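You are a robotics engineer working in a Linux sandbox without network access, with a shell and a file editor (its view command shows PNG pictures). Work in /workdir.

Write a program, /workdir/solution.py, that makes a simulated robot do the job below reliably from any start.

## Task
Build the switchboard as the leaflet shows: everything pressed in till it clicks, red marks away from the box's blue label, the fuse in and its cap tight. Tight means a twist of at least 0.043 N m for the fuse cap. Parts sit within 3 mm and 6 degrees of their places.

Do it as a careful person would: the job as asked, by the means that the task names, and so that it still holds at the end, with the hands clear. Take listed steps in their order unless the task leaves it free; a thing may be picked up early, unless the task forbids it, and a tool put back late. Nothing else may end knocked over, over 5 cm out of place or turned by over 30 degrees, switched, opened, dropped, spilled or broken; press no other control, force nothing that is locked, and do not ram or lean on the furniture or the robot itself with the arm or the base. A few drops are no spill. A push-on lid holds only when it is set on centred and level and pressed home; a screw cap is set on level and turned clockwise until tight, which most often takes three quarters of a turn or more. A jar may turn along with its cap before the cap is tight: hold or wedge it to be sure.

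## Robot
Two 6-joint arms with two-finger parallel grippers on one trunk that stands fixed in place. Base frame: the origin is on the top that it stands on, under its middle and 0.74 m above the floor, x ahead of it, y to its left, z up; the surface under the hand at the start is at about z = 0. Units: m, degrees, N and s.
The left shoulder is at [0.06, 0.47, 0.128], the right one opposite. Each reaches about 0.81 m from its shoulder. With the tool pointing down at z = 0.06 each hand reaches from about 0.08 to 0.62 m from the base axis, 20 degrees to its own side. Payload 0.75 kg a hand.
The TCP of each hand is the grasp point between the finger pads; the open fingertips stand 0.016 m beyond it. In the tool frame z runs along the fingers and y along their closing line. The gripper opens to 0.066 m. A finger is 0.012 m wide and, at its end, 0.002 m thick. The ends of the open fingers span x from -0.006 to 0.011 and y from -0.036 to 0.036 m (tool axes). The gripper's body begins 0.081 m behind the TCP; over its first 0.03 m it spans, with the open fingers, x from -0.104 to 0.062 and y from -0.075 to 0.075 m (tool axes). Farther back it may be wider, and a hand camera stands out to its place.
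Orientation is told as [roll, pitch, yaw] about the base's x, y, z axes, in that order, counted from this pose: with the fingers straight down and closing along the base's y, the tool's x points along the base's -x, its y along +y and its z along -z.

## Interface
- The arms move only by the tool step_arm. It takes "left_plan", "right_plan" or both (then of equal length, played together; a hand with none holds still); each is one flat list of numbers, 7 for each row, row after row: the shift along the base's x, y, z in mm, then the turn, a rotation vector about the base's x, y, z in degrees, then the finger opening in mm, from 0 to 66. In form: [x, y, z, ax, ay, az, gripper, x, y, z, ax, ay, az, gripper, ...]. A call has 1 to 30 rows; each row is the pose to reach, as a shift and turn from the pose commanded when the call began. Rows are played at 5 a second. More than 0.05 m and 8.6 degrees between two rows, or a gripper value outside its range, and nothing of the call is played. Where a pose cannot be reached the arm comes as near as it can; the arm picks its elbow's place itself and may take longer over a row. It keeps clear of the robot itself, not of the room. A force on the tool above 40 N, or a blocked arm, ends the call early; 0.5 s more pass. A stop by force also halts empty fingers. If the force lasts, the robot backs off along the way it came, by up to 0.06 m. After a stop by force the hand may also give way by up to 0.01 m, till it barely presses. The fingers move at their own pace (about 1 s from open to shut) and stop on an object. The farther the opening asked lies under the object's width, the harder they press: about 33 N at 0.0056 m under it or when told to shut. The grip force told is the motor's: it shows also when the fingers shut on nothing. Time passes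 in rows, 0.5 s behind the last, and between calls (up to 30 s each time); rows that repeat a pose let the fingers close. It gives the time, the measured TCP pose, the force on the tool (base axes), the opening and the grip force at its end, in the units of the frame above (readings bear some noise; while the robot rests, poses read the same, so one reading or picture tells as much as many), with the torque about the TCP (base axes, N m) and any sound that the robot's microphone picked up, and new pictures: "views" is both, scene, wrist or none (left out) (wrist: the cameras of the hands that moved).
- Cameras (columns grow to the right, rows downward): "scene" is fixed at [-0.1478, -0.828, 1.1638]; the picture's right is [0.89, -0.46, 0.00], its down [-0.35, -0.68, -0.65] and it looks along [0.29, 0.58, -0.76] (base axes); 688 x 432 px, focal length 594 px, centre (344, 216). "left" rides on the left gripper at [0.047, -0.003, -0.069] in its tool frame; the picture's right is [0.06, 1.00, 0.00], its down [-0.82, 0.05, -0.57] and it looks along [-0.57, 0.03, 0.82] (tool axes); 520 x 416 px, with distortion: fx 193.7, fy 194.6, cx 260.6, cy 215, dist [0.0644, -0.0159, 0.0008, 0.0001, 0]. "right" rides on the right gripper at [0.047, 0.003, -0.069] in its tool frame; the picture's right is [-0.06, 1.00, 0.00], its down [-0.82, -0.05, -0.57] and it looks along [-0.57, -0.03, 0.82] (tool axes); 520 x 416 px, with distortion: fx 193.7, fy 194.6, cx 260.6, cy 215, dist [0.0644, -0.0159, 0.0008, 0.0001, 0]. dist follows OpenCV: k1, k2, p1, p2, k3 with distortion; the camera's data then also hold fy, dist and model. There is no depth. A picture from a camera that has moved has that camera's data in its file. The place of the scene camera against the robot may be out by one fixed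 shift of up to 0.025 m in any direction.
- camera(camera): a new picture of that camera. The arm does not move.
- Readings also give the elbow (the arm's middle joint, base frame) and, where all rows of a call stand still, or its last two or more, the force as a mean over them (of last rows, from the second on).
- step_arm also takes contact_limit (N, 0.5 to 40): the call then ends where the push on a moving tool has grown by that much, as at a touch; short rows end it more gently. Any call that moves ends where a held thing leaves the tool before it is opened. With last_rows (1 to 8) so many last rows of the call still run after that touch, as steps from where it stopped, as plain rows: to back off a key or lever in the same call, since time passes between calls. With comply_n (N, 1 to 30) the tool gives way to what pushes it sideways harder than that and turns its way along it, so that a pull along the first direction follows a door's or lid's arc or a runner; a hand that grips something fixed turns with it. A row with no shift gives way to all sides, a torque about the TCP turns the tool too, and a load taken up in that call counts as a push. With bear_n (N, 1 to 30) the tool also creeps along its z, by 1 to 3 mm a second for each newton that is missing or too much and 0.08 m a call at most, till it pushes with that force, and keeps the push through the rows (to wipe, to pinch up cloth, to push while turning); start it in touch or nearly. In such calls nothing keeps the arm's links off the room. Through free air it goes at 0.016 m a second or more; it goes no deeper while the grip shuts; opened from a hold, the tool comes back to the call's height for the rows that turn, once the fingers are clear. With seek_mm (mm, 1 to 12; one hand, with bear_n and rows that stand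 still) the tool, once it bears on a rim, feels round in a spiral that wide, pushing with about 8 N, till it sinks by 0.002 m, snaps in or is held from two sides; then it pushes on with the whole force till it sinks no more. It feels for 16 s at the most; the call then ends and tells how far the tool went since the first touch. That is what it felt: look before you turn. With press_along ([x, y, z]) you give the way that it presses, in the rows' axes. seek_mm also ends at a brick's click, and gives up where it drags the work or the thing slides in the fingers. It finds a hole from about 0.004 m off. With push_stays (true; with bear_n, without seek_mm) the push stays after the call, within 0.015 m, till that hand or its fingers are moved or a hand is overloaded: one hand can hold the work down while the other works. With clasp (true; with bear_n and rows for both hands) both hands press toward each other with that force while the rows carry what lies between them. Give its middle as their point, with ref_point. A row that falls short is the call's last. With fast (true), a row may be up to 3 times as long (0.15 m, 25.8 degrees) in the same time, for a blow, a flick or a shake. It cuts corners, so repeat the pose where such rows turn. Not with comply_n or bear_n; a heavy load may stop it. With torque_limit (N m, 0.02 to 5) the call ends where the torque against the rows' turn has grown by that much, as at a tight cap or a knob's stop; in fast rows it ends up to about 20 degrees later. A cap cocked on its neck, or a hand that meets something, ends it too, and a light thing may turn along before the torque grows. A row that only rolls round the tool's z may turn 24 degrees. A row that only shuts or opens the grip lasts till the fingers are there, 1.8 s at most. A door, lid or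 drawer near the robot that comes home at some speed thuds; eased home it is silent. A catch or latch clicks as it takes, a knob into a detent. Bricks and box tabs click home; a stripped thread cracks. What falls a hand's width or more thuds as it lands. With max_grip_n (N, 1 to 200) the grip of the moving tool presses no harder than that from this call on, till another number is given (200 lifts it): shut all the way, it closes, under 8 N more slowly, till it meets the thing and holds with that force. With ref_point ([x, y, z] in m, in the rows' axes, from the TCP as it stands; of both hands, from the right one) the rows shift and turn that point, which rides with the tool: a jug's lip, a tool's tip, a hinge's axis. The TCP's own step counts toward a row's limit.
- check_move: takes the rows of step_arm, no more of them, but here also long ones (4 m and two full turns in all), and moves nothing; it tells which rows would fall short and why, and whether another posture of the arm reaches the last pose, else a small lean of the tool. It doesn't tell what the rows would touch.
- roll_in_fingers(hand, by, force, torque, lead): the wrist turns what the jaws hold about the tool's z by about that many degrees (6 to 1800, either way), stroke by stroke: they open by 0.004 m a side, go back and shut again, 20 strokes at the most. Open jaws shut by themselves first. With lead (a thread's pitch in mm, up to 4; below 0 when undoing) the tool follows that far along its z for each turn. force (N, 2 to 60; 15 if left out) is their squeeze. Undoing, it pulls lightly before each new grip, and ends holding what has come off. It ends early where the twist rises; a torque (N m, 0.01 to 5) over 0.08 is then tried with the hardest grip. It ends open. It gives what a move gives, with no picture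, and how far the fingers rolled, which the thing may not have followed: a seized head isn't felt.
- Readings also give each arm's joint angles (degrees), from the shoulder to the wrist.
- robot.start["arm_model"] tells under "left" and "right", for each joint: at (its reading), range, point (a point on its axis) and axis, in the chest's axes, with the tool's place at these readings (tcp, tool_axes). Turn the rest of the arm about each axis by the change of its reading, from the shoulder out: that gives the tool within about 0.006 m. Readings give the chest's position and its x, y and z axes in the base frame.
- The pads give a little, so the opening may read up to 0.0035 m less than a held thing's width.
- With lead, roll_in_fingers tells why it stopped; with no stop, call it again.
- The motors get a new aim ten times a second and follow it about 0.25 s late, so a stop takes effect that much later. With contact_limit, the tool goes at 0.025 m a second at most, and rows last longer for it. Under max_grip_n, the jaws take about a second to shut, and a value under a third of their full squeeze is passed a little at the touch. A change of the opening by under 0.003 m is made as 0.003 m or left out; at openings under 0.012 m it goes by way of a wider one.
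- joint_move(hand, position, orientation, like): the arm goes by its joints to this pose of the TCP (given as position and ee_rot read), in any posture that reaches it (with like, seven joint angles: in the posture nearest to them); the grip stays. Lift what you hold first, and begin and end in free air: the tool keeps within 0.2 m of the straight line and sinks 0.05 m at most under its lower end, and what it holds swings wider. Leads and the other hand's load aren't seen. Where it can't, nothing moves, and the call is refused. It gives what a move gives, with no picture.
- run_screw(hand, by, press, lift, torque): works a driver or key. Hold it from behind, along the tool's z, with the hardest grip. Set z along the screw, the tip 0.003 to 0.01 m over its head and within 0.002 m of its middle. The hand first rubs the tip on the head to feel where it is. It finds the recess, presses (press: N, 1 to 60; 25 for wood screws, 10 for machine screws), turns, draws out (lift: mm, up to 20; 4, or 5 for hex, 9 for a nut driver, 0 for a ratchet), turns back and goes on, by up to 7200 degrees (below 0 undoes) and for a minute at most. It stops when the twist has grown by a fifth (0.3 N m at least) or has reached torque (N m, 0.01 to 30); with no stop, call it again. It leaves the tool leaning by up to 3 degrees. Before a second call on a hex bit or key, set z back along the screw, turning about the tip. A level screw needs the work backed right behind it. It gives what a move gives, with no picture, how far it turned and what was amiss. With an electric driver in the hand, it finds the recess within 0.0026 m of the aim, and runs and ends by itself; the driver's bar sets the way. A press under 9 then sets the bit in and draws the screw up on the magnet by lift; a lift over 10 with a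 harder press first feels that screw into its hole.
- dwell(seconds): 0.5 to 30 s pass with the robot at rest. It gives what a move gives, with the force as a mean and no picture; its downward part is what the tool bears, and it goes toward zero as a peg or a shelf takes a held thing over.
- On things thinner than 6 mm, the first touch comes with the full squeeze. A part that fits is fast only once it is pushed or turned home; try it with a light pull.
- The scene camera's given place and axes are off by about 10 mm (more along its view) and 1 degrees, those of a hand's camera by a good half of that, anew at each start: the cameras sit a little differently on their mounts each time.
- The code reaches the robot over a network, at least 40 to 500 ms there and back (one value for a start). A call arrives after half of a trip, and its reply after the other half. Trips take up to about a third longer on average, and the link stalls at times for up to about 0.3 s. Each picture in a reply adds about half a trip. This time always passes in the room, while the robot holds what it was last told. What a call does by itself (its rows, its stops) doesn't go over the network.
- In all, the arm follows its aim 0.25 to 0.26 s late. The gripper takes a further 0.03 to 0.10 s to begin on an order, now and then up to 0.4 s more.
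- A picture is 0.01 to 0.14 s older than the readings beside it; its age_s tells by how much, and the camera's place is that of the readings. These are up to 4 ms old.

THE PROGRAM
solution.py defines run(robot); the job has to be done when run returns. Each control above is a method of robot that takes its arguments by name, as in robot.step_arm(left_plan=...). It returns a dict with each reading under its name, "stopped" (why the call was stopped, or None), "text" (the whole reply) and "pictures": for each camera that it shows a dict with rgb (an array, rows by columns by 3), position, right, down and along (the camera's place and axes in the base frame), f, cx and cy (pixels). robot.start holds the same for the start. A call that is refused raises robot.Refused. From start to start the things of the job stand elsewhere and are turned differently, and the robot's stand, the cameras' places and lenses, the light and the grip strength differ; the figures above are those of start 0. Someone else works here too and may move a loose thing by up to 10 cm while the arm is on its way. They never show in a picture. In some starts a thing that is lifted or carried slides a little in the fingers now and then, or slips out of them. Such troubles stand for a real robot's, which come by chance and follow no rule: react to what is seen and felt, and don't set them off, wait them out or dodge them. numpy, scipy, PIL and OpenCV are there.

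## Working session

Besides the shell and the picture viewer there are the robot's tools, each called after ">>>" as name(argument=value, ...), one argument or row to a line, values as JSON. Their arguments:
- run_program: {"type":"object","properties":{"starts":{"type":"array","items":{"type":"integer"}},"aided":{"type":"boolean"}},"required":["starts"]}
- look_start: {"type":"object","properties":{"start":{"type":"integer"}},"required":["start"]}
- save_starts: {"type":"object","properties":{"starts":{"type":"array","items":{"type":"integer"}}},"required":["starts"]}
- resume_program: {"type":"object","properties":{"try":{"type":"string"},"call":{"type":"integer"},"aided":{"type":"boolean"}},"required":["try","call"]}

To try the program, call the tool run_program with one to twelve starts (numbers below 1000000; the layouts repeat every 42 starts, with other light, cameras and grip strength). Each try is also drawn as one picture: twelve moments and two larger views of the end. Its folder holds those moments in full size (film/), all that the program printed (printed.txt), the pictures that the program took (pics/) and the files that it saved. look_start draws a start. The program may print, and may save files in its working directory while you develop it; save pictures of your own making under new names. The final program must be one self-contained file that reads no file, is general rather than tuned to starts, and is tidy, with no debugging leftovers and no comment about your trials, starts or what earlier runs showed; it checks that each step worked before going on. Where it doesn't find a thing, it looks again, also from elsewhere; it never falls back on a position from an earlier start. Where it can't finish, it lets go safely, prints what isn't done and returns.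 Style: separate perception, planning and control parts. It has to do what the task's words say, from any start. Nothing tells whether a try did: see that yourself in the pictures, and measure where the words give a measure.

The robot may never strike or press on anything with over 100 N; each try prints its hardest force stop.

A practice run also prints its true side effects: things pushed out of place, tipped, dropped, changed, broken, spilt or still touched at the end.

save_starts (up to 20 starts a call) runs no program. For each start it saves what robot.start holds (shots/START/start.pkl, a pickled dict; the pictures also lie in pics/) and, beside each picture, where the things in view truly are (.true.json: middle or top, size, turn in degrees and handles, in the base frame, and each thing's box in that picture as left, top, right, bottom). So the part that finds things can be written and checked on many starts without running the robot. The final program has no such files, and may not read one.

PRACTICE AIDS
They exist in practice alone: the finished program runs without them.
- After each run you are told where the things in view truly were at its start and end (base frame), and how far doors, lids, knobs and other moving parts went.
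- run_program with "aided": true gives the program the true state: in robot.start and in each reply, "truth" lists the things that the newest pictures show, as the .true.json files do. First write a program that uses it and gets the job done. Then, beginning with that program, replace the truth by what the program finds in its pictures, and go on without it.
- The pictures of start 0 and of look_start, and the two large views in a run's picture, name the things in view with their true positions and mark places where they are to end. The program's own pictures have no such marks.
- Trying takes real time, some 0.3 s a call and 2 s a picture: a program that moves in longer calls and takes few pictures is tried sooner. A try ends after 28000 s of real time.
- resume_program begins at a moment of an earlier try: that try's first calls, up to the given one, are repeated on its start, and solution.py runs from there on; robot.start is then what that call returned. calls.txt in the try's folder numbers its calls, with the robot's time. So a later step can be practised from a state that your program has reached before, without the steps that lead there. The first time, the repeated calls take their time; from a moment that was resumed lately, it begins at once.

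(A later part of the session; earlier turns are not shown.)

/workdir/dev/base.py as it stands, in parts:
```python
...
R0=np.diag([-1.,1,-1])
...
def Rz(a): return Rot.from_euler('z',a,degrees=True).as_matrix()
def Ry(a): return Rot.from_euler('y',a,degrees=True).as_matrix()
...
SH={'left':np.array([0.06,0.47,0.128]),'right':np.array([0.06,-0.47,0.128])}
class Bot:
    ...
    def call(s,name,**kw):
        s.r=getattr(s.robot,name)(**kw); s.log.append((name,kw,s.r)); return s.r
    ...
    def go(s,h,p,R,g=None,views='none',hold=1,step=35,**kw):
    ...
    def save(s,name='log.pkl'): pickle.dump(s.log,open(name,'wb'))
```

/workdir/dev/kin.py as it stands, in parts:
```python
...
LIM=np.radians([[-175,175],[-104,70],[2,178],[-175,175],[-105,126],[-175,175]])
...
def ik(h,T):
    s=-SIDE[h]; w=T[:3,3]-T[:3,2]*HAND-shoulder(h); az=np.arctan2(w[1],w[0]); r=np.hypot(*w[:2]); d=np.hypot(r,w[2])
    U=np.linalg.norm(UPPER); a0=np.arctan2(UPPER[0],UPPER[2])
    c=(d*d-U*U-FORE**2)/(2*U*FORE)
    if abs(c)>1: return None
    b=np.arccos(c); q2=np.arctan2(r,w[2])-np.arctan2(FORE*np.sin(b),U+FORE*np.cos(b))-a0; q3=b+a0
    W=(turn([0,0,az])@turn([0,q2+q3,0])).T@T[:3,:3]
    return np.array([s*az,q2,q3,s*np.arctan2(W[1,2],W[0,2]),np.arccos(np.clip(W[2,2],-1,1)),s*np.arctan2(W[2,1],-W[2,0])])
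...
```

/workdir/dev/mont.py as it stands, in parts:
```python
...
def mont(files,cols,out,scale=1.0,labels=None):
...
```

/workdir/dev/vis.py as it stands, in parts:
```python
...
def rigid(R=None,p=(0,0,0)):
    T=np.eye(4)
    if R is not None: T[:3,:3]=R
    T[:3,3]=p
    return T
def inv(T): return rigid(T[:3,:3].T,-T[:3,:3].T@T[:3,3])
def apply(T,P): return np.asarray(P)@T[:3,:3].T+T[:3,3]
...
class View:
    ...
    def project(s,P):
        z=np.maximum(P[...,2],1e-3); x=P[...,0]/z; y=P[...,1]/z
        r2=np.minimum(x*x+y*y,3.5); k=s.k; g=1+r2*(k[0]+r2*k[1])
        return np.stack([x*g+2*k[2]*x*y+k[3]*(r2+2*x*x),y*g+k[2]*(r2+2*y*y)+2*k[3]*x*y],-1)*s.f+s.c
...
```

```bash
cd /workdir/dev; cat base.py kin.py t2.py t3.py mont.py
```

```text
import numpy as np, pickle, os, sys, time
from scipy.spatial.transform import Rotation as Rot
R0=np.diag([-1.,1,-1])
def rot(rpy): return Rot.from_euler('xyz',rpy,degrees=True).as_matrix()@R0
def rpy(R): return Rot.from_matrix(R@R0.T).as_euler('xyz',degrees=True)
def Rz(a): return Rot.from_euler('z',a,degrees=True).as_matrix()
def Ry(a): return Rot.from_euler('y',a,degrees=True).as_matrix()
def Rx(a): return Rot.from_euler('x',a,degrees=True).as_matrix()
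SH={'left':np.array([0.06,0.47,0.128]),'right':np.array([0.06,-0.47,0.128])}
class Bot:
    def __init__(s,robot):
        s.robot=robot; s.r=robot.start; s.log=[('start',{},robot.start)]
        s.cmd={h:[np.array(s.r[h+'_position']),rot(s.r[h+'_ee_rot'])] for h in ('left','right')}
        s.g={h:66 for h in ('left','right')}
    def pose(s,h): return np.array(s.r[h+'_position']),rot(s.r[h+'_ee_rot'])
    def call(s,name,**kw):
        s.r=getattr(s.robot,name)(**kw); s.log.append((name,kw,s.r)); return s.r
    def extra(s):
        return [l for l in s.r['text'].split('\n') if not l.startswith(('left_','right_','chest','time_s','left joints','right joints'))]
    def go(s,h,p,R,g=None,views='none',hold=1,step=35,**kw):
        if g is not None: s.g[h]=g
        while True:
            d=(np.array(p)-s.cmd[h][0])*1000; rv=np.degrees(Rot.from_matrix(R@s.cmd[h][1].T).as_rotvec())
            n=int(max(np.linalg.norm(d)/step,np.linalg.norm(rv)/8))+1
            m=min(n,30-hold)
            rows=[]
            for i in range(1,m+1): rows+=list(d*i/n)+list(rv*i/n)+[s.g[h]]
            rows+=rows[-7:]*hold
            r=s.call('step_arm',**{h+'_plan':[float(x) for x in rows]},views=views if m==n else 'none',**kw)
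            s.cmd[h]=[s.cmd[h][0]+d*m/n/1000,Rot.from_rotvec(np.radians(rv*m/n)).as_matrix()@s.cmd[h][1]]
            if r['stopped'] or 'out of reach' in r['text']:
                print('!!',r['stopped'],s.extra()); s.cmd[h]=list(s.pose(h)); break
            if m==n: break
        return r
    def save(s,name='log.pkl'): pickle.dump(s.log,open(name,'wb'))
from vis import *
import pickle
from base import rot
SIDE={'left':1,'right':-1}
UPPER=np.array([59.45,0,300.]); FORE=300.; HAND=199.8
LIM=np.radians([[-175,175],[-104,70],[2,178],[-175,175],[-105,126],[-175,175]])
def shoulder(h): return np.array([60.,470*SIDE[h],128])
def fk(h,q,full=False):
    s=-SIDE[h]; p=shoulder(h); R=np.eye(3); ax=[]
    for j,(off,u) in enumerate((((0,0,0),(0,0,s)),((0,0,0),(0,1,0)),(UPPER,(0,1,0)),((0,0,FORE),(0,0,s)),((0,0,0),(0,1,0)),((0,0,0),(0,0,s)))):
        p=p+R@off; ax.append((p,R@u)); R=R@turn(np.array(u)*q[j])
    T=rigid(R,p+R[:,2]*HAND)
    return (T,ax) if full else T
def ik(h,T):
    s=-SIDE[h]; w=T[:3,3]-T[:3,2]*HAND-shoulder(h); az=np.arctan2(w[1],w[0]); r=np.hypot(*w[:2]); d=np.hypot(r,w[2])
    U=np.linalg.norm(UPPER); a0=np.arctan2(UPPER[0],UPPER[2])
    c=(d*d-U*U-FORE**2)/(2*U*FORE)
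    if abs(c)>1: return None
    b=np.arccos(c); q2=np.arctan2(r,w[2])-np.arctan2(FORE*np.sin(b),U+FORE*np.cos(b))-a0; q3=b+a0
    W=(turn([0,0,az])@turn([0,q2+q3,0])).T@T[:3,:3]
    return np.array([s*az,q2,q3,s*np.arctan2(W[1,2],W[0,2]),np.arccos(np.clip(W[2,2],-1,1)),s*np.arctan2(W[2,1],-W[2,0])])
def tool(r,h): return rigid(rot(r[h+'_ee_rot']),np.array(r[h+'_position'])*1000)
from vis import *; from mont import mont
from base import rot
import pickle,glob
from scipy.optimize import least_squares
def tool(r,h): return rigid(rot(r[h+'_ee_rot']),np.array(r[h+'_position'])*1000)
cams=[]
for d in sorted(glob.glob('../runs/007_*')):
    L=pickle.load(open(d+'/log.pkl','rb'))
    for h in ('left','right'):
        I=[(View(r['pictures'][h]),r[h+'_opening']*1000,tool(r,h)) for n,k,r in L[1:] if h in r.get('pictures',{})]
        Ms=np.array([untwist(inv(t)@v.T) for v,o,t in I])
        cams.append((h,[i[:2] for i in I[:3]]+[I[4][:2]],Ms))
for h in ('left','right'):
    A=np.concatenate([c[2] for c in cams if c[0]==h]); 
    R=Rot.from_rotvec(A[:,3:]).mean().as_matrix(); print(h,A[:,:3].mean(0),A[:,:3].std(0)); print(np.round(R,4))
    globals()['N'+h]=rigid(R,A[:,:3].mean(0))
NOM={'left':Nleft,'right':Nright}
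# q: A(x,y,z) B(x,y,z) topdir(dx,dy per -z) innerdir(dx,dy per -z)
def pts(q,half):
    A,B=q[:3],q[3:6]; out=[]
    for sg in (1,-1):
        for P,Q,n in ((A+np.r_[q[6:8],-1]*32,A,24),(A,B,6),(B,B+np.r_[q[8:10],-1]*45,30)):
            t=np.linspace(.08,.92,n)[:,None] if n>6 else np.linspace(.2,.8,n)[:,None]
            X=P+(Q-P)*t+[0,half,0]; D=np.tile((Q-P)*sg,(n,1))
            out.append(np.c_[X*[1,sg,1],D*[1,sg,1]])
    return np.concatenate(out)
def proj(v,Tc,X):
    P=apply(inv(Tc),X[:,:3]); uv=v.project(P); t=v.project(P+0.002*X[:,3:]@Tc[:3,:3])-uv; t/=np.linalg.norm(t,axis=1)[:,None]
    return uv,np.c_[-t[:,1],t[:,0]]
# silhouette by threshold for start
def contour(v):
    dark=(cv2.GaussianBlur(v.img,(0,0),1).mean(2)<np.median(v.img[20:140].mean(2))*0.68).astype(np.uint8)
    n,lab=cv2.connectedComponents(dark); keep=np.unique(np.r_[lab[220:,0],lab[220:,-1]]); M=np.isin(lab,keep[keep>0]).astype(np.uint8)
    c=cv2.findContours(M,cv2.RETR_EXTERNAL,cv2.CHAIN_APPROX_NONE)[0]; M=cv2.drawContours(M*0,c,-1,1,-1)
    return cv2.distanceTransform(1-M,cv2.DIST_L2,5)-cv2.distanceTransform(M,cv2.DIST_L2,5)
SD=[[contour(v) for v,o in c[1]] for c in cams]
q0=np.array([6,0,16,-6,0,16,.25,.3,-.1,0.])
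def res(x,meas=None):
    q=x[:10]; R=[]
    for k,(h,I,_) in enumerate(cams):
        d=x[10+6*k:16+6*k]; Tc=rigid(None,d[:3])@NOM[h]@twist(np.r_[0,0,0,d[3:]/57.3])
        for j,(v,o) in enumerate(I):
            uv,n=proj(v,Tc,pts(q,o/2))
            if meas is None:
                from scipy.ndimage import map_coordinates
                R.append(map_coordinates(SD[k][j],uv.T[::-1],order=1,mode='nearest'))
            else:
                p,w=meas[k][j]; R.append(((uv-p)*n).sum(1)*w)
        R.append(d/np.array([5,5,5,.6,.6,.6])*.5)
    return np.concatenate(R)
x=np.r_[q0,np.zeros(6*len(cams))]
x=least_squares(res,x,loss='soft_l1',f_scale=2,max_nfev=25).x
for it in range(3):
    meas=[]
    for k,(h,I,_) in enumerate(cams):
        d=x[10+6*k:16+6*k]; Tc=rigid(None,d[:3])@NOM[h]@twist(np.r_[0,0,0,d[3:]/57.3]); meas.append([])
        for v,o in I:
            uv,n=proj(v,Tc,pts(x[:10],o/2))
            s,g=profiles(v,uv,n,np.full((len(uv),3),50.),4)
            if np.median(g.max(1))<np.median(-g.min(1)): g=-g
            oo,a=peaks(s,g,0,2); meas[-1].append((uv+oo[:,None]*n,np.clip(a/.3,0,1)))
    S=least_squares(res,x,loss='cauchy',f_scale=.3,args=(meas,),max_nfev=20); x=S.x
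    print(np.round(x[:10],3),np.median(np.abs(S.fun)))
print(np.round(x[10:].reshape(-1,6),2))
pickle.dump((x,NOM),open('fing.pkl','wb'))
ims=[]
for k,j in ((2,0),(2,2),(3,0),(3,2)):
    h,I,_=cams[k]; d=x[10+6*k:16+6*k]; Tc=rigid(None,d[:3])@NOM[h]@twist(np.r_[0,0,0,d[3:]/57.3]); v,o=I[j]
    img=cv2.resize((255*np.clip(v.img[:,:,::-1]/150,0,1)**.6).astype('uint8'),None,fx=3,fy=3)
    for p in proj(v,Tc,pts(x[:10],o/2))[0]: cv2.circle(img,tuple(int(a) for a in p*3+1),2,(0,0,255),-1)
    ims.append(img[450:1000,280:1280])
mont(ims,2,'m1.png')
from vis import *; from mont import mont
from base import rot
import pickle,glob
x,NOM=pickle.load(open('fing.pkl','rb'))
def tool(r,h): return rigid(rot(r[h+'_ee_rot']),np.array(r[h+'_position'])*1000)
CREAM=(160,168,168);PLATE=(95,105,122);DARK=(25,25,28)
def box(q):
    rim,pitch,yc,hy,div,th,zp,X,Y=q
    S=[(block(-X,X,-Y,-Y+rim,0,40),CREAM),(block(-X,X,Y-rim,Y,0,40),CREAM),(block(-X,-X+rim,-Y+rim,Y-rim,0,40),CREAM),(block(X-rim,X,-Y+rim,Y-rim,0,40),CREAM)]
    x,y=X-rim,Y-rim; z0=40-th
    S+=[(block(-x,x,a,b,z0,zp),PLATE) for a,b in ((-y,-yc-hy),(-yc+hy,yc-hy),(yc+hy,y))]
    for c,cuts in ((yc,(-2,0,1)),(-yc,(-2,-1,0,1))):
        S+=[(block(a,b,c-hy,c+hy,z0,zp),PLATE) for a,b in [(-x,-3*pitch+div),(3*pitch-div,x)]+[(k*pitch-div,k*pitch+div) for k in cuts]]
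    S.append((block(-x,x,-y,y,1,15),DARK))
    return S
q=np.array([3,22.5,37,19.5,1.6,12,40.,88,78]); m=Model(box(q))
k=0; D=[]; obs=[]
for d in sorted(glob.glob('../runs/007_*')):
    L=pickle.load(open(d+'/log.pkl','rb'))
    t=[t for t in L[0][2]['truth'] if t['name']=='switchboard box'][0]
    Tb=planar(t['centre'][0]*1000,t['centre'][1]*1000,np.radians(t['yaw']))
    for h in ('left','right'):
        e=x[10+6*k:16+6*k]; mount=rigid(None,e[:3])@NOM[h]@twist(np.r_[0,0,0,e[3:]/57.3]); k+=1
        I=[r for n,_,r in L[1:] if h in r.get('pictures',{})][5:]
        off=[]
        for r in I:
            v=View(r['pictures'][h]); Tt=tool(r,h); Tc=Tt@mount; mk=finger_mask(v,mount,66)
            off.append(untwist(inv(Tt)@v.T@inv(NOM[h]))*[1,1,1,57.3,57.3,57.3])
            best=None
            for _ in range(3):
                T,sc,n=fit(v,Tc,m,Tb,[5,5,4,.025,.025,.03],mask=mk,R=24)
                T,sc,n=fit(v,Tc,m,T,[3,3,3,.02,.02,.02],mask=mk,R=8)
                if best is None or sc>best[1]: best=T,sc,n
                if sc>.7: break
            T,sc,n=best
            D.append(dict(run=d,h=h,Tt=Tt,Tb=Tb,mount=mount,q=r[h+'_joint angles'],sc=sc,n=n,vT=v.T,F=r[h+'_wrist_force'],obs=[v,Tc,T,mk]))
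        print(d,h,np.round(np.mean(off,0),2),np.round(np.std(off,0),2),np.round([a['sc'] for a in D[-20:]],1))
obs=[a['obs'] for a in D if a['sc']>.55 and a['n']>500]
q=shape_bundle(box,q,obs[::4],[1,1,2,2,1,3,1,.01,.3],6)
m=Model(box(q))
for a in D:
    v,Tc,T,mk=a.pop('obs'); T,a['sc'],a['n']=fit(v,Tc,m,T,[3,3,3,.03,.03,.03],mask=mk,R=6); a['M']=inv(Tc)@T
pickle.dump(D,open('arm.pkl','wb'))
mont([draw(o[0],o[1],m,o[2],mask=o[3],scale=2)[:600] for o in obs[::4][3:40:10]],2,'m1.png')
import cv2,numpy as np,sys
def mont(files,cols,out,scale=1.0,labels=None):
    ims=[cv2.imread(f) if isinstance(f,str) else f for f in files]
    ims=[cv2.resize(i,None,fx=scale,fy=scale,interpolation=cv2.INTER_AREA if scale<1 else cv2.INTER_CUBIC) for i in ims]
    h=max(i.shape[0] for i in ims);w=max(i.shape[1] for i in ims)
    rows=(len(ims)+cols-1)//cols
    M=np.zeros((rows*h,cols*w,3),np.uint8)
    for k,i in enumerate(ims):
        if labels: 
            i=i.copy(); cv2.putText(i,str(labels[k]),(4,16),0,0.5,(0,255,255),1)
        M[k//cols*h:k//cols*h+i.shape[0],k%cols*w:k%cols*w+i.shape[1]]=i
    cv2.imwrite(out,M)
```

```bash
cd /workdir/dev; cat > t8.py <<'E'
from vis import *; from mont import mont
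import pickle
L=pickle.load(open('../runs/006_start2/log.pkl','rb'))
P=[(h,r) for n,k,r in L[1:] for h in r.get('pictures',{})]
print(len(P))
for t in L[0][2]['truth']: print({k:v for k,v in t.items() if k not in('box',)})
ims=[]
for i in list(range(9,21)):
    h,r=P[i]; im=r['pictures'][h]['rgb'][:,:,::-1]
    ims.append(cv2.resize((255*np.clip(im[60:280,150:370]/200.,0,1)**.7).astype('uint8'),None,fx=2,fy=2,interpolation=cv2.INTER_CUBIC))
mont(ims,4,'m1.png',labels=list(range(9,21)))
ims=[]
for i in list(range(24,30))+[33,34,35,36,37,21]:
    h,r=P[i]; im=r['pictures'][h]['rgb'][:,:,::-1]
    ims.append(cv2.resize((255*np.clip(im[60:280,150:370]/200.,0,1)**.7).astype('uint8'),None,fx=2,fy=2,interpolation=cv2.INTER_CUBIC))
mont(ims,4,'m2.png',labels=list(range(24,30))+[33,34,35,36,37,21])
E
python t8.py
```

```text
38
{'name': 'switchboard box', 'centre': [0.209, -0.096, 0.02], 'size': [0.176, 0.156, 0.04], 'yaw': 153.0, 'tilt': 0, 'foot_top_z': [0.0, 0.04]}
{'name': 'cartridge fuse', 'centre': [0.358, -0.396, 0.021], 'size': [0.006, 0.006, 0.032], 'yaw': -94.0, 'tilt': 0, 'foot_top_z': [0.005, 0.037]}
{'name': 'switch module', 'centre': [0.373, 0.321, 0.011], 'size': [0.022, 0.045, 0.035], 'yaw': -94.0, 'tilt': 85, 'foot_top_z': [-0.002, 0.023]}
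{'name': 'socket module', 'centre': [0.41, -0.172, 0.016], 'size': [0.044, 0.045, 0.031], 'yaw': -176.0, 'tilt': 0, 'foot_top_z': [0.0, 0.031]}
{'name': 'switch module', 'centre': [0.227, 0.059, 0.011], 'size': [0.022, 0.045, 0.035], 'yaw': -58.0, 'tilt': 85, 'foot_top_z': [-0.002, 0.023]}
{'name': 'socket module', 'centre': [0.363, -0.52, 0.016], 'size': [0.044, 0.045, 0.031], 'yaw': -131.0, 'tilt': 0, 'foot_top_z': [0.0, 0.031]}
{'name': 'fuse holder module', 'centre': [0.337, 0.225, 0.011], 'size': [0.022, 0.045, 0.035], 'yaw': 96.0, 'tilt': 85, 'foot_top_z': [-0.002, 0.023]}
{'name': 'pilot light module', 'centre': [0.082, 0.063, 0.01], 'size': [0.022, 0.045, 0.032], 'yaw': -140.0, 'tilt': 85, 'foot_top_z': [-0.002, 0.023]}
{'name': 'switch module', 'centre': [0.358, 0.086, 0.011], 'size': [0.022, 0.045, 0.035], 'yaw': 108.0, 'tilt': 85, 'foot_top_z': [-0.002, 0.023]}
{'name': 'bell push module', 'centre': [0.263, 0.283, 0.01], 'size': [0.022, 0.045, 0.033], 'yaw': 148.0, 'tilt': 85, 'foot_top_z': [-0.002, 0.023]}
{'name': 'fan regulator module', 'centre': [0.23, -0.277, 0.021], 'size': [0.044, 0.045, 0.041], 'yaw': -155.0, 'tilt': 0, 'foot_top_z': [0.0, 0.041]}
{'name': 'regulator knob', 'centre': [0.477, -0.046, 0.008], 'size': [0.025, 0.025, 0.016], 'yaw': -88.0, 'tilt': 0, 'foot_top_z': [0.0, 0.017]}
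{'name': 'fuse cap', 'centre': [0.376, -0.112, 0.009], 'size': [0.019, 0.019, 0.018], 'yaw': 25.0, 'tilt': 0, 'foot_top_z': [0.0, 0.018]}
{'name': 'cover frame', 'centre': [0.497, 0.171, 0.004], 'size': [0.148, 0.059, 0.008], 'yaw': 0.0, 'tilt': 0, 'foot_top_z': [0.0, 0.008]}
{'name': 'cover frame', 'centre': [0.457, -0.311, 0.004], 'size': [0.148, 0.059, 0.008], 'yaw': 99.0, 'tilt': 0, 'foot_top_z': [0.0, 0.008]}
{'name': 'switchboard leaflet', 'centre': [0.658, -0.119, 0.133], 'size': [0.42, 0.193, 0.265], 'yaw': -92.0, 'tilt': 0, 'foot_top_z': [0.0, 0.265]}
```

View /workdir/dev/m1.png

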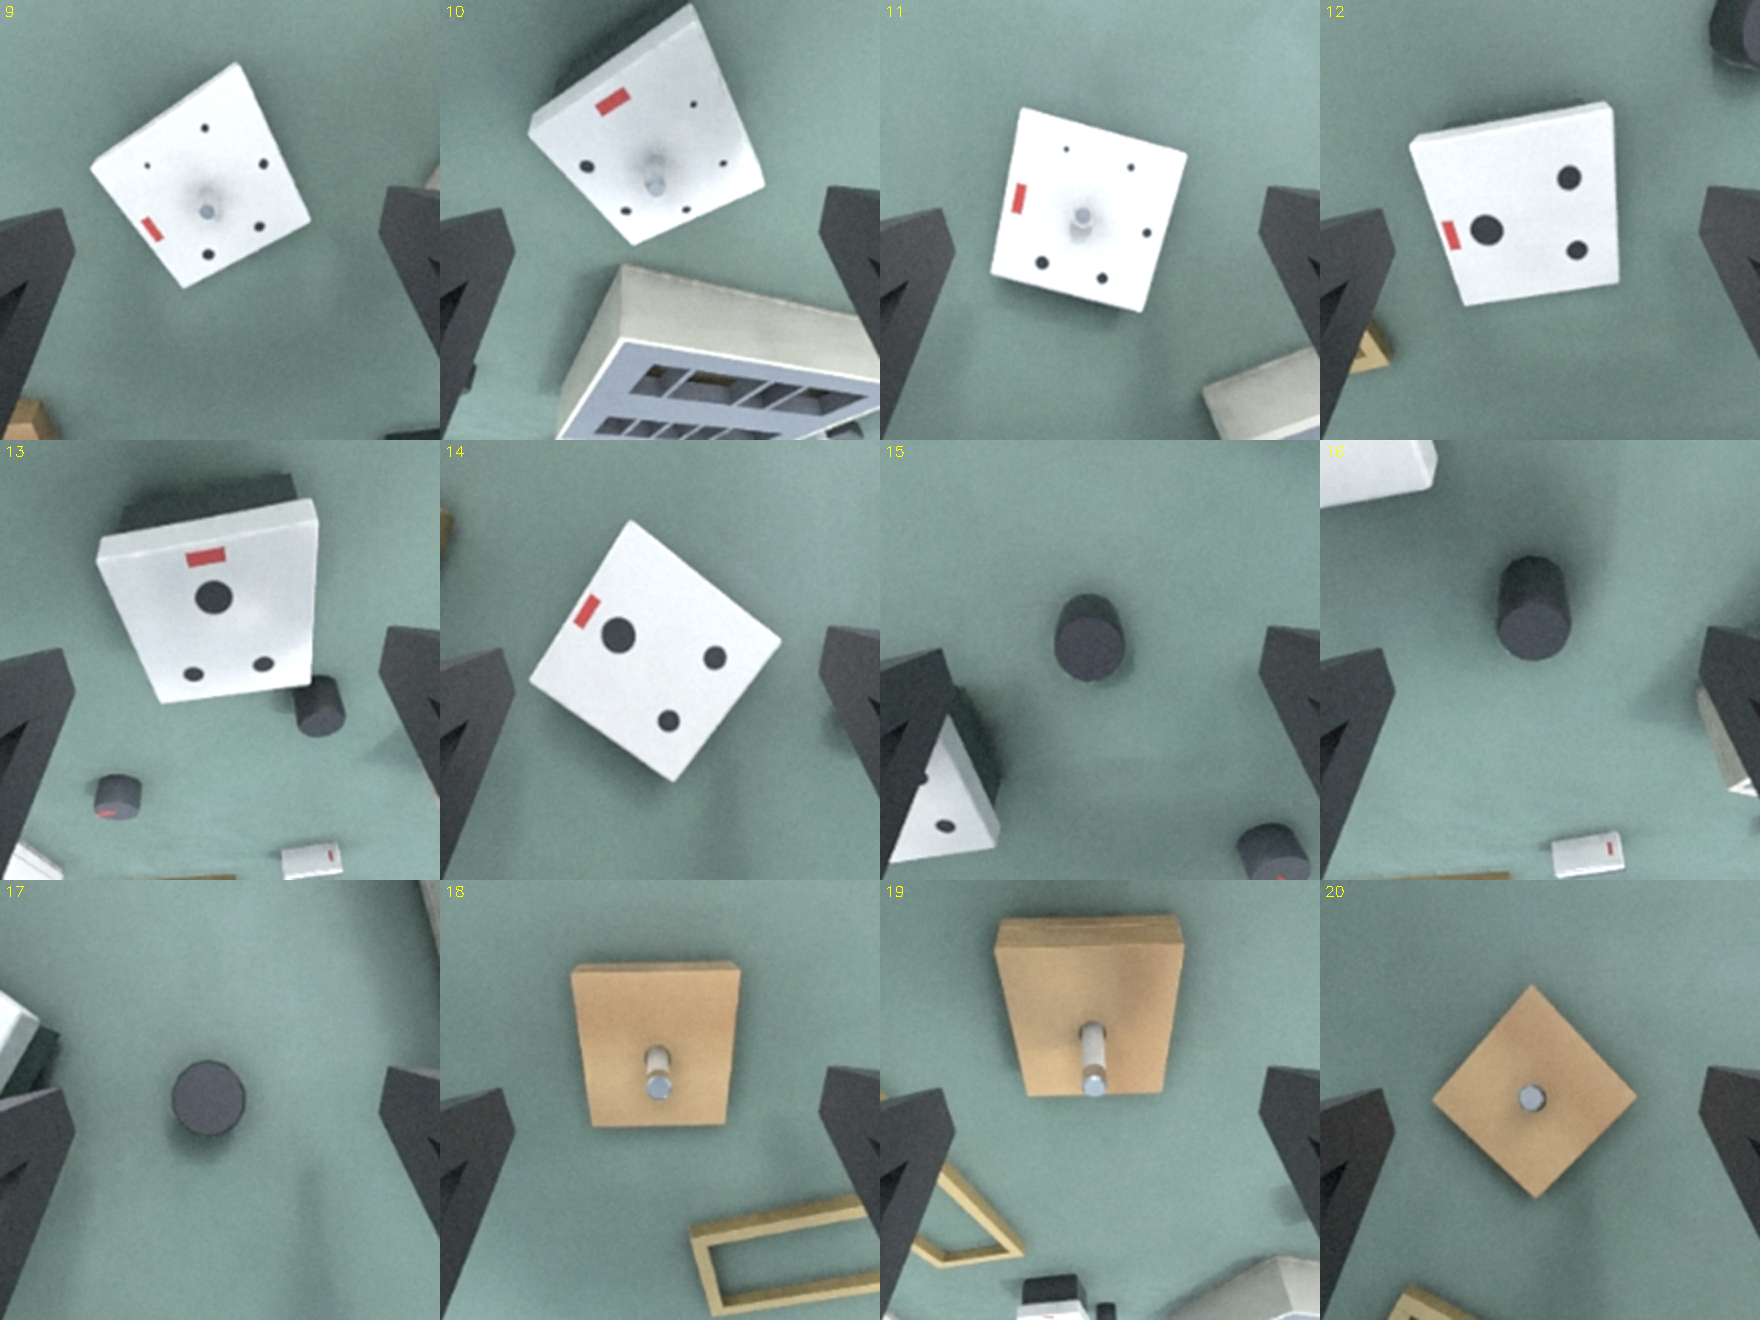

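View /workdir/dev/m2.png

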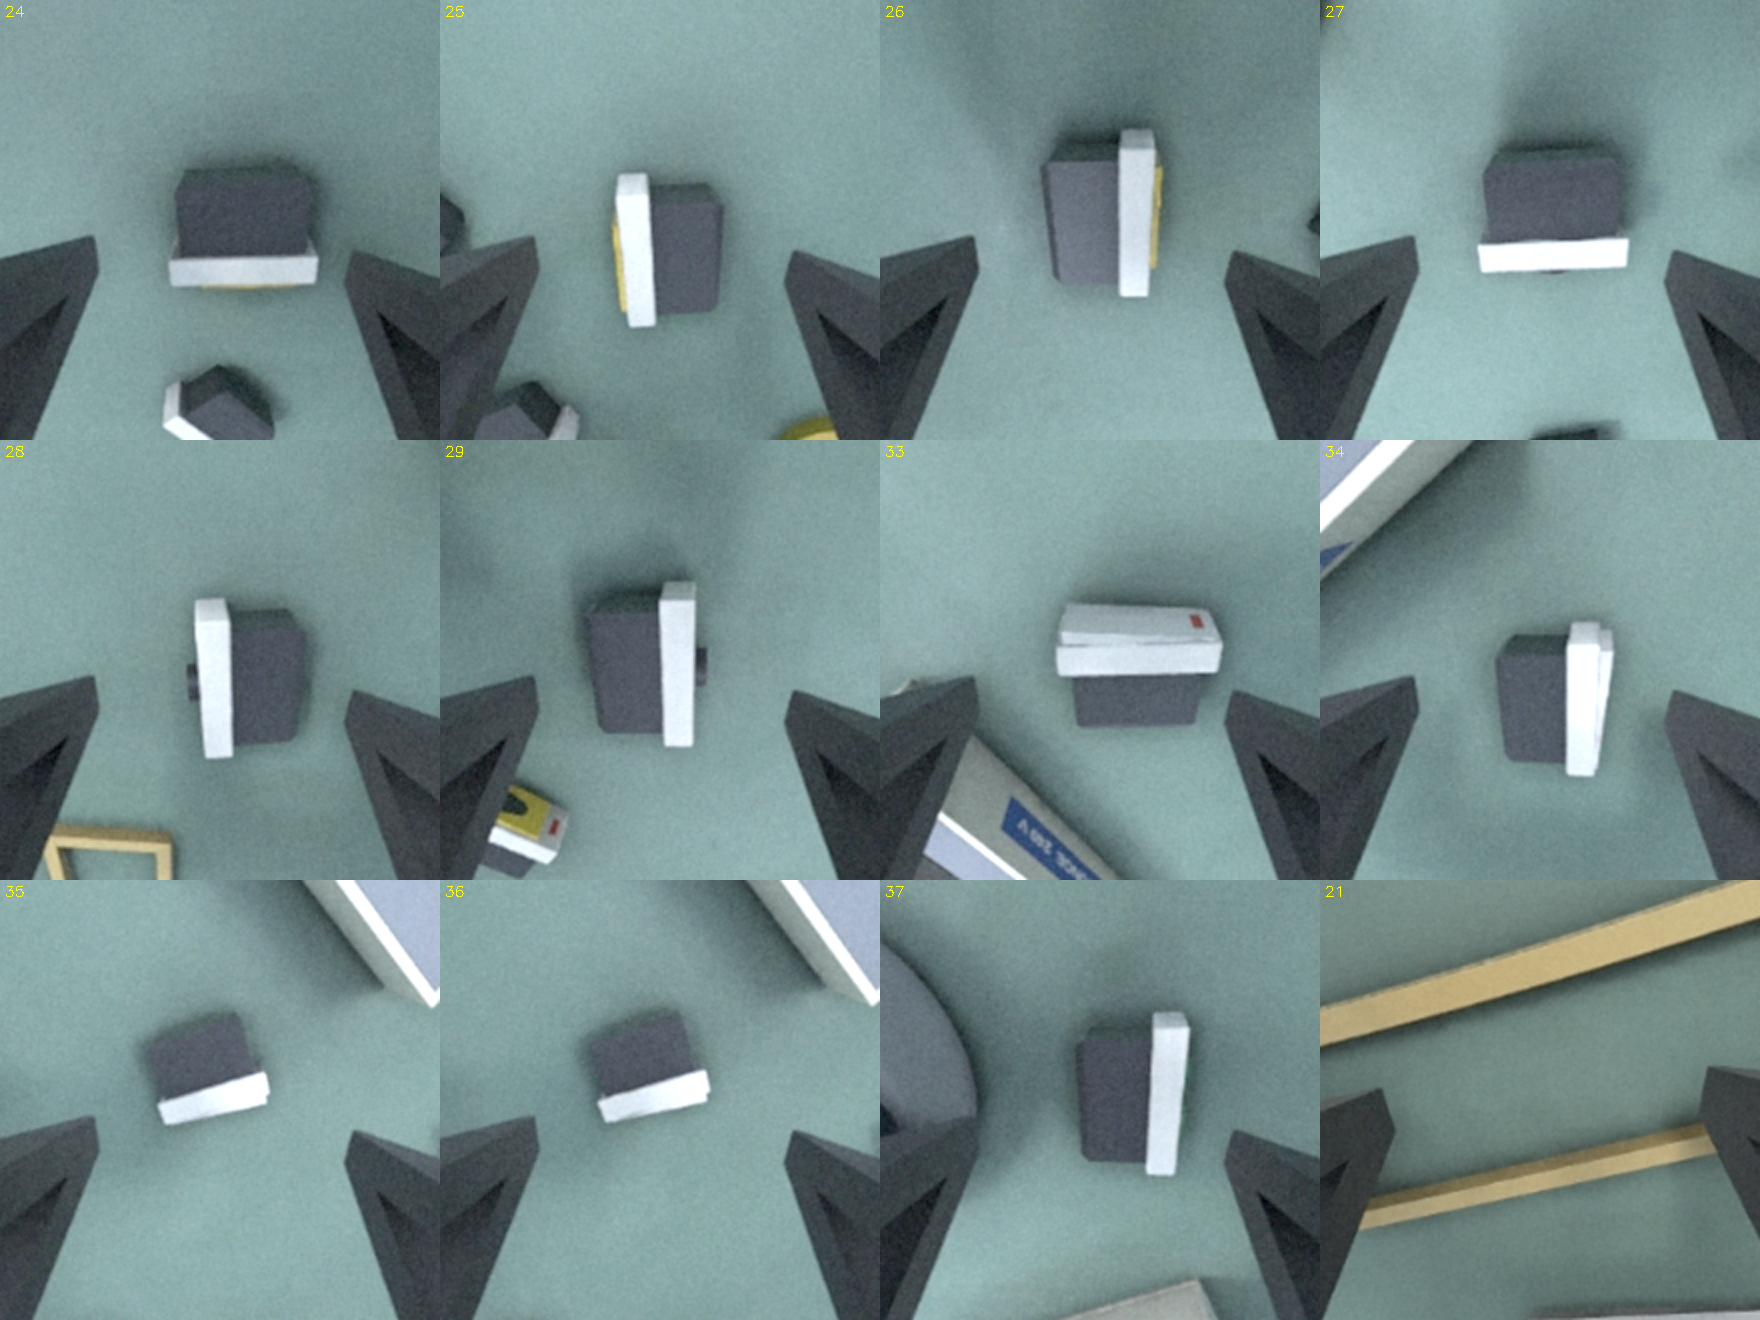

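```bash
cd /workdir; cat > solution.py <<'E'
import sys; sys.path.insert(0,'/workdir/dev')
from base import *
from kin import *
def run(robot):
    b=Bot(robot); T=robot.start['truth']; meta=[]
    for g in (66,44,22,66):
        b.call('step_arm',left_plan=[0,0,0,0,0,0,g]*6,right_plan=[0,0,0,0,0,0,g]*6,views='wrist')
    for h in ('left','right'): b.cmd[h]=[b.cmd[h][0]+[0,0,.0097],R0.copy()]
    park={'left':[.25,.50,.30],'right':[.25,-.50,.30]}
    for h in park: b.go(h,park[h],R0)
    seen=set()
    for t in T:
        n=t['name']; c=np.array(t['centre'])
        if n in('switchboard box','switchboard leaflet') or 'lamp' in n: continue
        if not any(k in n for k in('module','knob','cap','fuse','frame')): continue
        if n in seen: continue
        h='left' if c[1]>0 else 'right'
        if not .25<np.linalg.norm(c[:2]-SH[h][:2])<.52: continue
        seen.add(n)
        az=np.degrees(np.arctan2(*(c[:2]-SH[h][:2])[::-1]))
        hi=.075 if 'frame' in n else .035
        b.go(h,c+[0,0,.16],R0)
        for dy,tilt in ((-110,0),(-55,15),(0,0),(0,20),(55,15),(110,0),(160,10)):
            R=Rz(az+dy)@Ry(tilt)@R0
            p=c*[1,1,0]+[0,0,max(t['foot_top_z'][1],.03)+hi+.012]+Rz(az+dy)@[-.015-.001*tilt,0,0]
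            q=ik(h,rigid(R,p*1000))
            if q is None or (q<LIM[:,0]+.05).any() or (q>LIM[:,1]-.05).any(): continue
            b.go(h,p,R,hold=3,views='wrist'); meta.append((len(b.log)-1,h,t))
        b.go(h,c+[0,0,.16],Rz(az+80)@R0); b.go(h,c+[0,0,.2],R0); b.go(h,park[h],R0)
    b.save(); pickle.dump(meta,open('meta.pkl','wb')); print(seen)
E
python - <<'E'
import json,glob,numpy as np
for s in range(42):
    import pickle
    T={}
    for f in glob.glob(f'/workdir/shots/{s}/pics/*.true.json'):
        j=json.load(open(f)); j=j if isinstance(j,list) else j.get('things',j)
        for t in j: T[(t['name'],tuple(t['centre']))]=t
    ok=set()
    for t in T.values():
        c=np.array(t['centre']); sh=np.array([.06,.47 if c[1]>0 else -.47])
        if .25<np.linalg.norm(c[:2]-sh)<.52 and any(k in t['name'] for k in('module','knob','cap','fuse','frame')): ok.add(t['name'])
    print(s,len(ok),end='; ')
E
```

```text
0 8; 1 9; 2 9; 3 7; 4 7; 5 10; 6 8; 7 7; 8 10; 9 9; 10 9; 11 10; 12 6; 13 9; 14 7; 15 8; 16 7; 17 6; 18 9; 19 9; 20 7; 21 9; 22 9; 23 10; 24 10; 25 9; 26 10; 27 7; 28 10; 29 8; 30 11; 31 9; 32 5; 33 9; 34 8; 35 9; 36 9; 37 9; 38 10; 39 8; 40 8; 41 10; 
```

>>> run_program(
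  starts=[30,5],
  aided=true,
)

```text
start 30: the program ran to its end; ended at 384 s after 127 calls; force stops 0; side effects: none; picture: runs/010_start30/film.png
truly, at the start (base frame, m): switchboard box middle [0.361, -0.008, 0.02], turned -91.0 degrees; cartridge fuse middle [0.391, -0.22, 0.021], turned -80.0 degrees; switch module middle [0.455, 0.334, 0.011], turned 5.0 degrees; socket module middle [0.497, -0.051, 0.016], turned 140.0 degrees; switch module middle [0.492, 0.027, 0.011], turned -36.0 degrees; socket module middle [0.295, -0.207, 0.016], turned -16.0 degrees; fuse holder module middle [0.266, 0.217, 0.011], turned -107.0 degrees; pilot light module middle [0.231, 0.033, 0.01], turned -5.0 degrees; switch module middle [0.557, 0.338, 0.011], turned 7.0 degrees; bell push module middle [0.31, 0.409, 0.01], turned -53.0 degrees; fan regulator module middle [0.132, -0.119, 0.021], turned 76.0 degrees; regulator knob middle [0.459, -0.206, 0.008], turned 43.0 degrees; fuse cap middle [0.199, -0.143, 0.009], turned -94.0 degrees; cover frame middle [0.383, 0.214, 0.004], turned -178.0 degrees; cover frame middle [0.491, -0.368, 0.004], turned 121.0 degrees; fuse block middle [0.391, -0.22, 0.008], turned -80.0 degrees
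truly, at the end (base frame, m): switchboard box middle [0.361, -0.008, 0.02], turned -91.0 degrees; cartridge fuse middle [0.391, -0.22, 0.021], turned -80.0 degrees; switch module middle [0.455, 0.334, 0.011], turned 5.0 degrees; socket module middle [0.497, -0.051, 0.016], turned 140.0 degrees; switch module middle [0.492, 0.027, 0.011], turned -36.0 degrees; socket module middle [0.299, -0.153, 0.016], turned -17.0 degrees; fuse holder module middle [0.266, 0.217, 0.011], turned -107.0 degrees; pilot light module middle [0.231, 0.033, 0.01], turned -5.0 degrees; switch module middle [0.557, 0.338, 0.011], turned 7.0 degrees; bell push module middle [0.31, 0.409, 0.01], turned -53.0 degrees; fan regulator module middle [0.132, -0.119, 0.021], turned 76.0 degrees; regulator knob middle [0.459, -0.206, 0.008], turned 43.0 degrees; fuse cap middle [0.199, -0.143, 0.009], turned -94.0 degrees; cover frame middle [0.383, 0.214, 0.004], turned -178.0 degrees; cover frame middle [0.491, -0.368, 0.004], turned 121.0 degrees; long lamp stem middle [0.26, 0.6, 0.04], turned -90.0 degrees
{'fuse holder module', 'regulator knob', 'cover frame', 'fuse cap', 'switch module', 'cartridge fuse', 'pilot light module', 'fan regulator module', 'fuse block', 'socket module', 'bell push module'}

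start 5: the program ran to its end; ended at 340 s after 116 calls; force stops 0; side effects: none; picture: runs/010_start5/film.png
truly, at the start (base frame, m): switchboard box middle [0.353, 0.07, 0.02], turned 175.0 degrees; cartridge fuse middle [0.347, -0.294, 0.021], turned -79.0 degrees; switch module middle [0.291, 0.268, 0.011], turned 0.0 degrees; socket module middle [0.056, -0.309, 0.016], turned 53.0 degrees; switch module middle [0.065, 0.314, 0.011], turned 156.0 degrees; socket module middle [0.159, -0.228, 0.016], turned -155.0 degrees; fuse holder module middle [0.311, 0.393, 0.011], turned -130.0 degrees; pilot light module middle [0.117, 0.041, 0.01], turned 153.0 degrees; switch module middle [0.175, 0.126, 0.011], turned -63.0 degrees; bell push module middle [0.374, 0.405, 0.01], turned 5.0 degrees; fan regulator module middle [0.253, -0.184, 0.021], turned -44.0 degrees; regulator knob middle [0.215, -0.009, 0.008], turned -176.0 degrees; fuse cap middle [0.232, -0.057, 0.009], turned 136.0 degrees; cover frame middle [0.435, 0.261, 0.004], turned 66.0 degrees; cover frame middle [0.408, -0.158, 0.004], turned -143.0 degrees; switchboard leaflet middle [0.619, 0.055, 0.133], turned -90.0 degrees
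truly, at the end (base frame, m): switchboard box middle [0.353, 0.07, 0.02], turned 175.0 degrees; cartridge fuse middle [0.347, -0.294, 0.021], turned -79.0 degrees; switch module middle [0.291, 0.268, 0.011], turned 0.0 degrees; socket module middle [0.056, -0.309, 0.016], turned 53.0 degrees; switch module middle [0.065, 0.314, 0.011], turned 156.0 degrees; socket module middle [0.159, -0.228, 0.016], turned -155.0 degrees; fuse holder module middle [0.311, 0.393, 0.011], turned -130.0 degrees; pilot light module middle [0.117, 0.041, 0.01], turned 153.0 degrees; switch module middle [0.175, 0.126, 0.011], turned -63.0 degrees; bell push module middle [0.374, 0.405, 0.01], turned 5.0 degrees; fan regulator module middle [0.253, -0.184, 0.021], turned -44.0 degrees; regulator knob middle [0.215, -0.009, 0.008], turned -176.0 degrees; fuse cap middle [0.232, -0.057, 0.009], turned 136.0 degrees; cover frame middle [0.435, 0.261, 0.004], turned 66.0 degrees; cover frame middle [0.408, -0.158, 0.004], turned -143.0 degrees; wide lamp collar middle [0.21, 0.57, 0.006], turned -90.0 degrees
!! None ['left hand out of reach, approached as far as the arm can: row 13 (row 13: joint 6 at its end (1 is at the shoulder); short by 0.005 m and 9.0 degrees)']
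!! None ['left hand out of reach, approached as far as the arm can: row 1 (row 1: joint 6 at its end (1 is at the shoulder); short by 0.002 m and 7.0 degrees)']
{'switch module', 'fuse holder module', 'cartridge fuse', 'fuse cap', 'socket module', 'bell push module', 'pilot light module', 'fan regulator module', 'cover frame', 'regulator knob'}
```

```bash
cd /workdir/dev; cat > t8.py <<'E'
from vis import *; from mont import mont
import pickle
L=pickle.load(open('../runs/010_start30/log.pkl','rb')); M=pickle.load(open('../runs/010_start30/meta.pkl','rb'))
ims=[];lab=[]
for i,h,t in M:
    if not any(k in t['name'] for k in ('switch m','holder','pilot','bell','knob')): continue
    r=L[i][2]
    if h not in r['pictures']: continue
    v=View(r['pictures'][h]); u=v.project(apply(inv(v.T),np.array(t['centre'])*1000))
    im=cv2.getRectSubPix(v.rgb[:,:,::-1].copy(),(120,120),tuple(map(float,u)))
    ims.append(cv2.resize((255*np.clip(im/200.,0,1)**.7).astype('uint8'),None,fx=2.3,fy=2.3,interpolation=cv2.INTER_CUBIC)); lab.append(i)
mont(ims,7,'m1.png',labels=lab)
E
python t8.py
```

```text
(no output)
```

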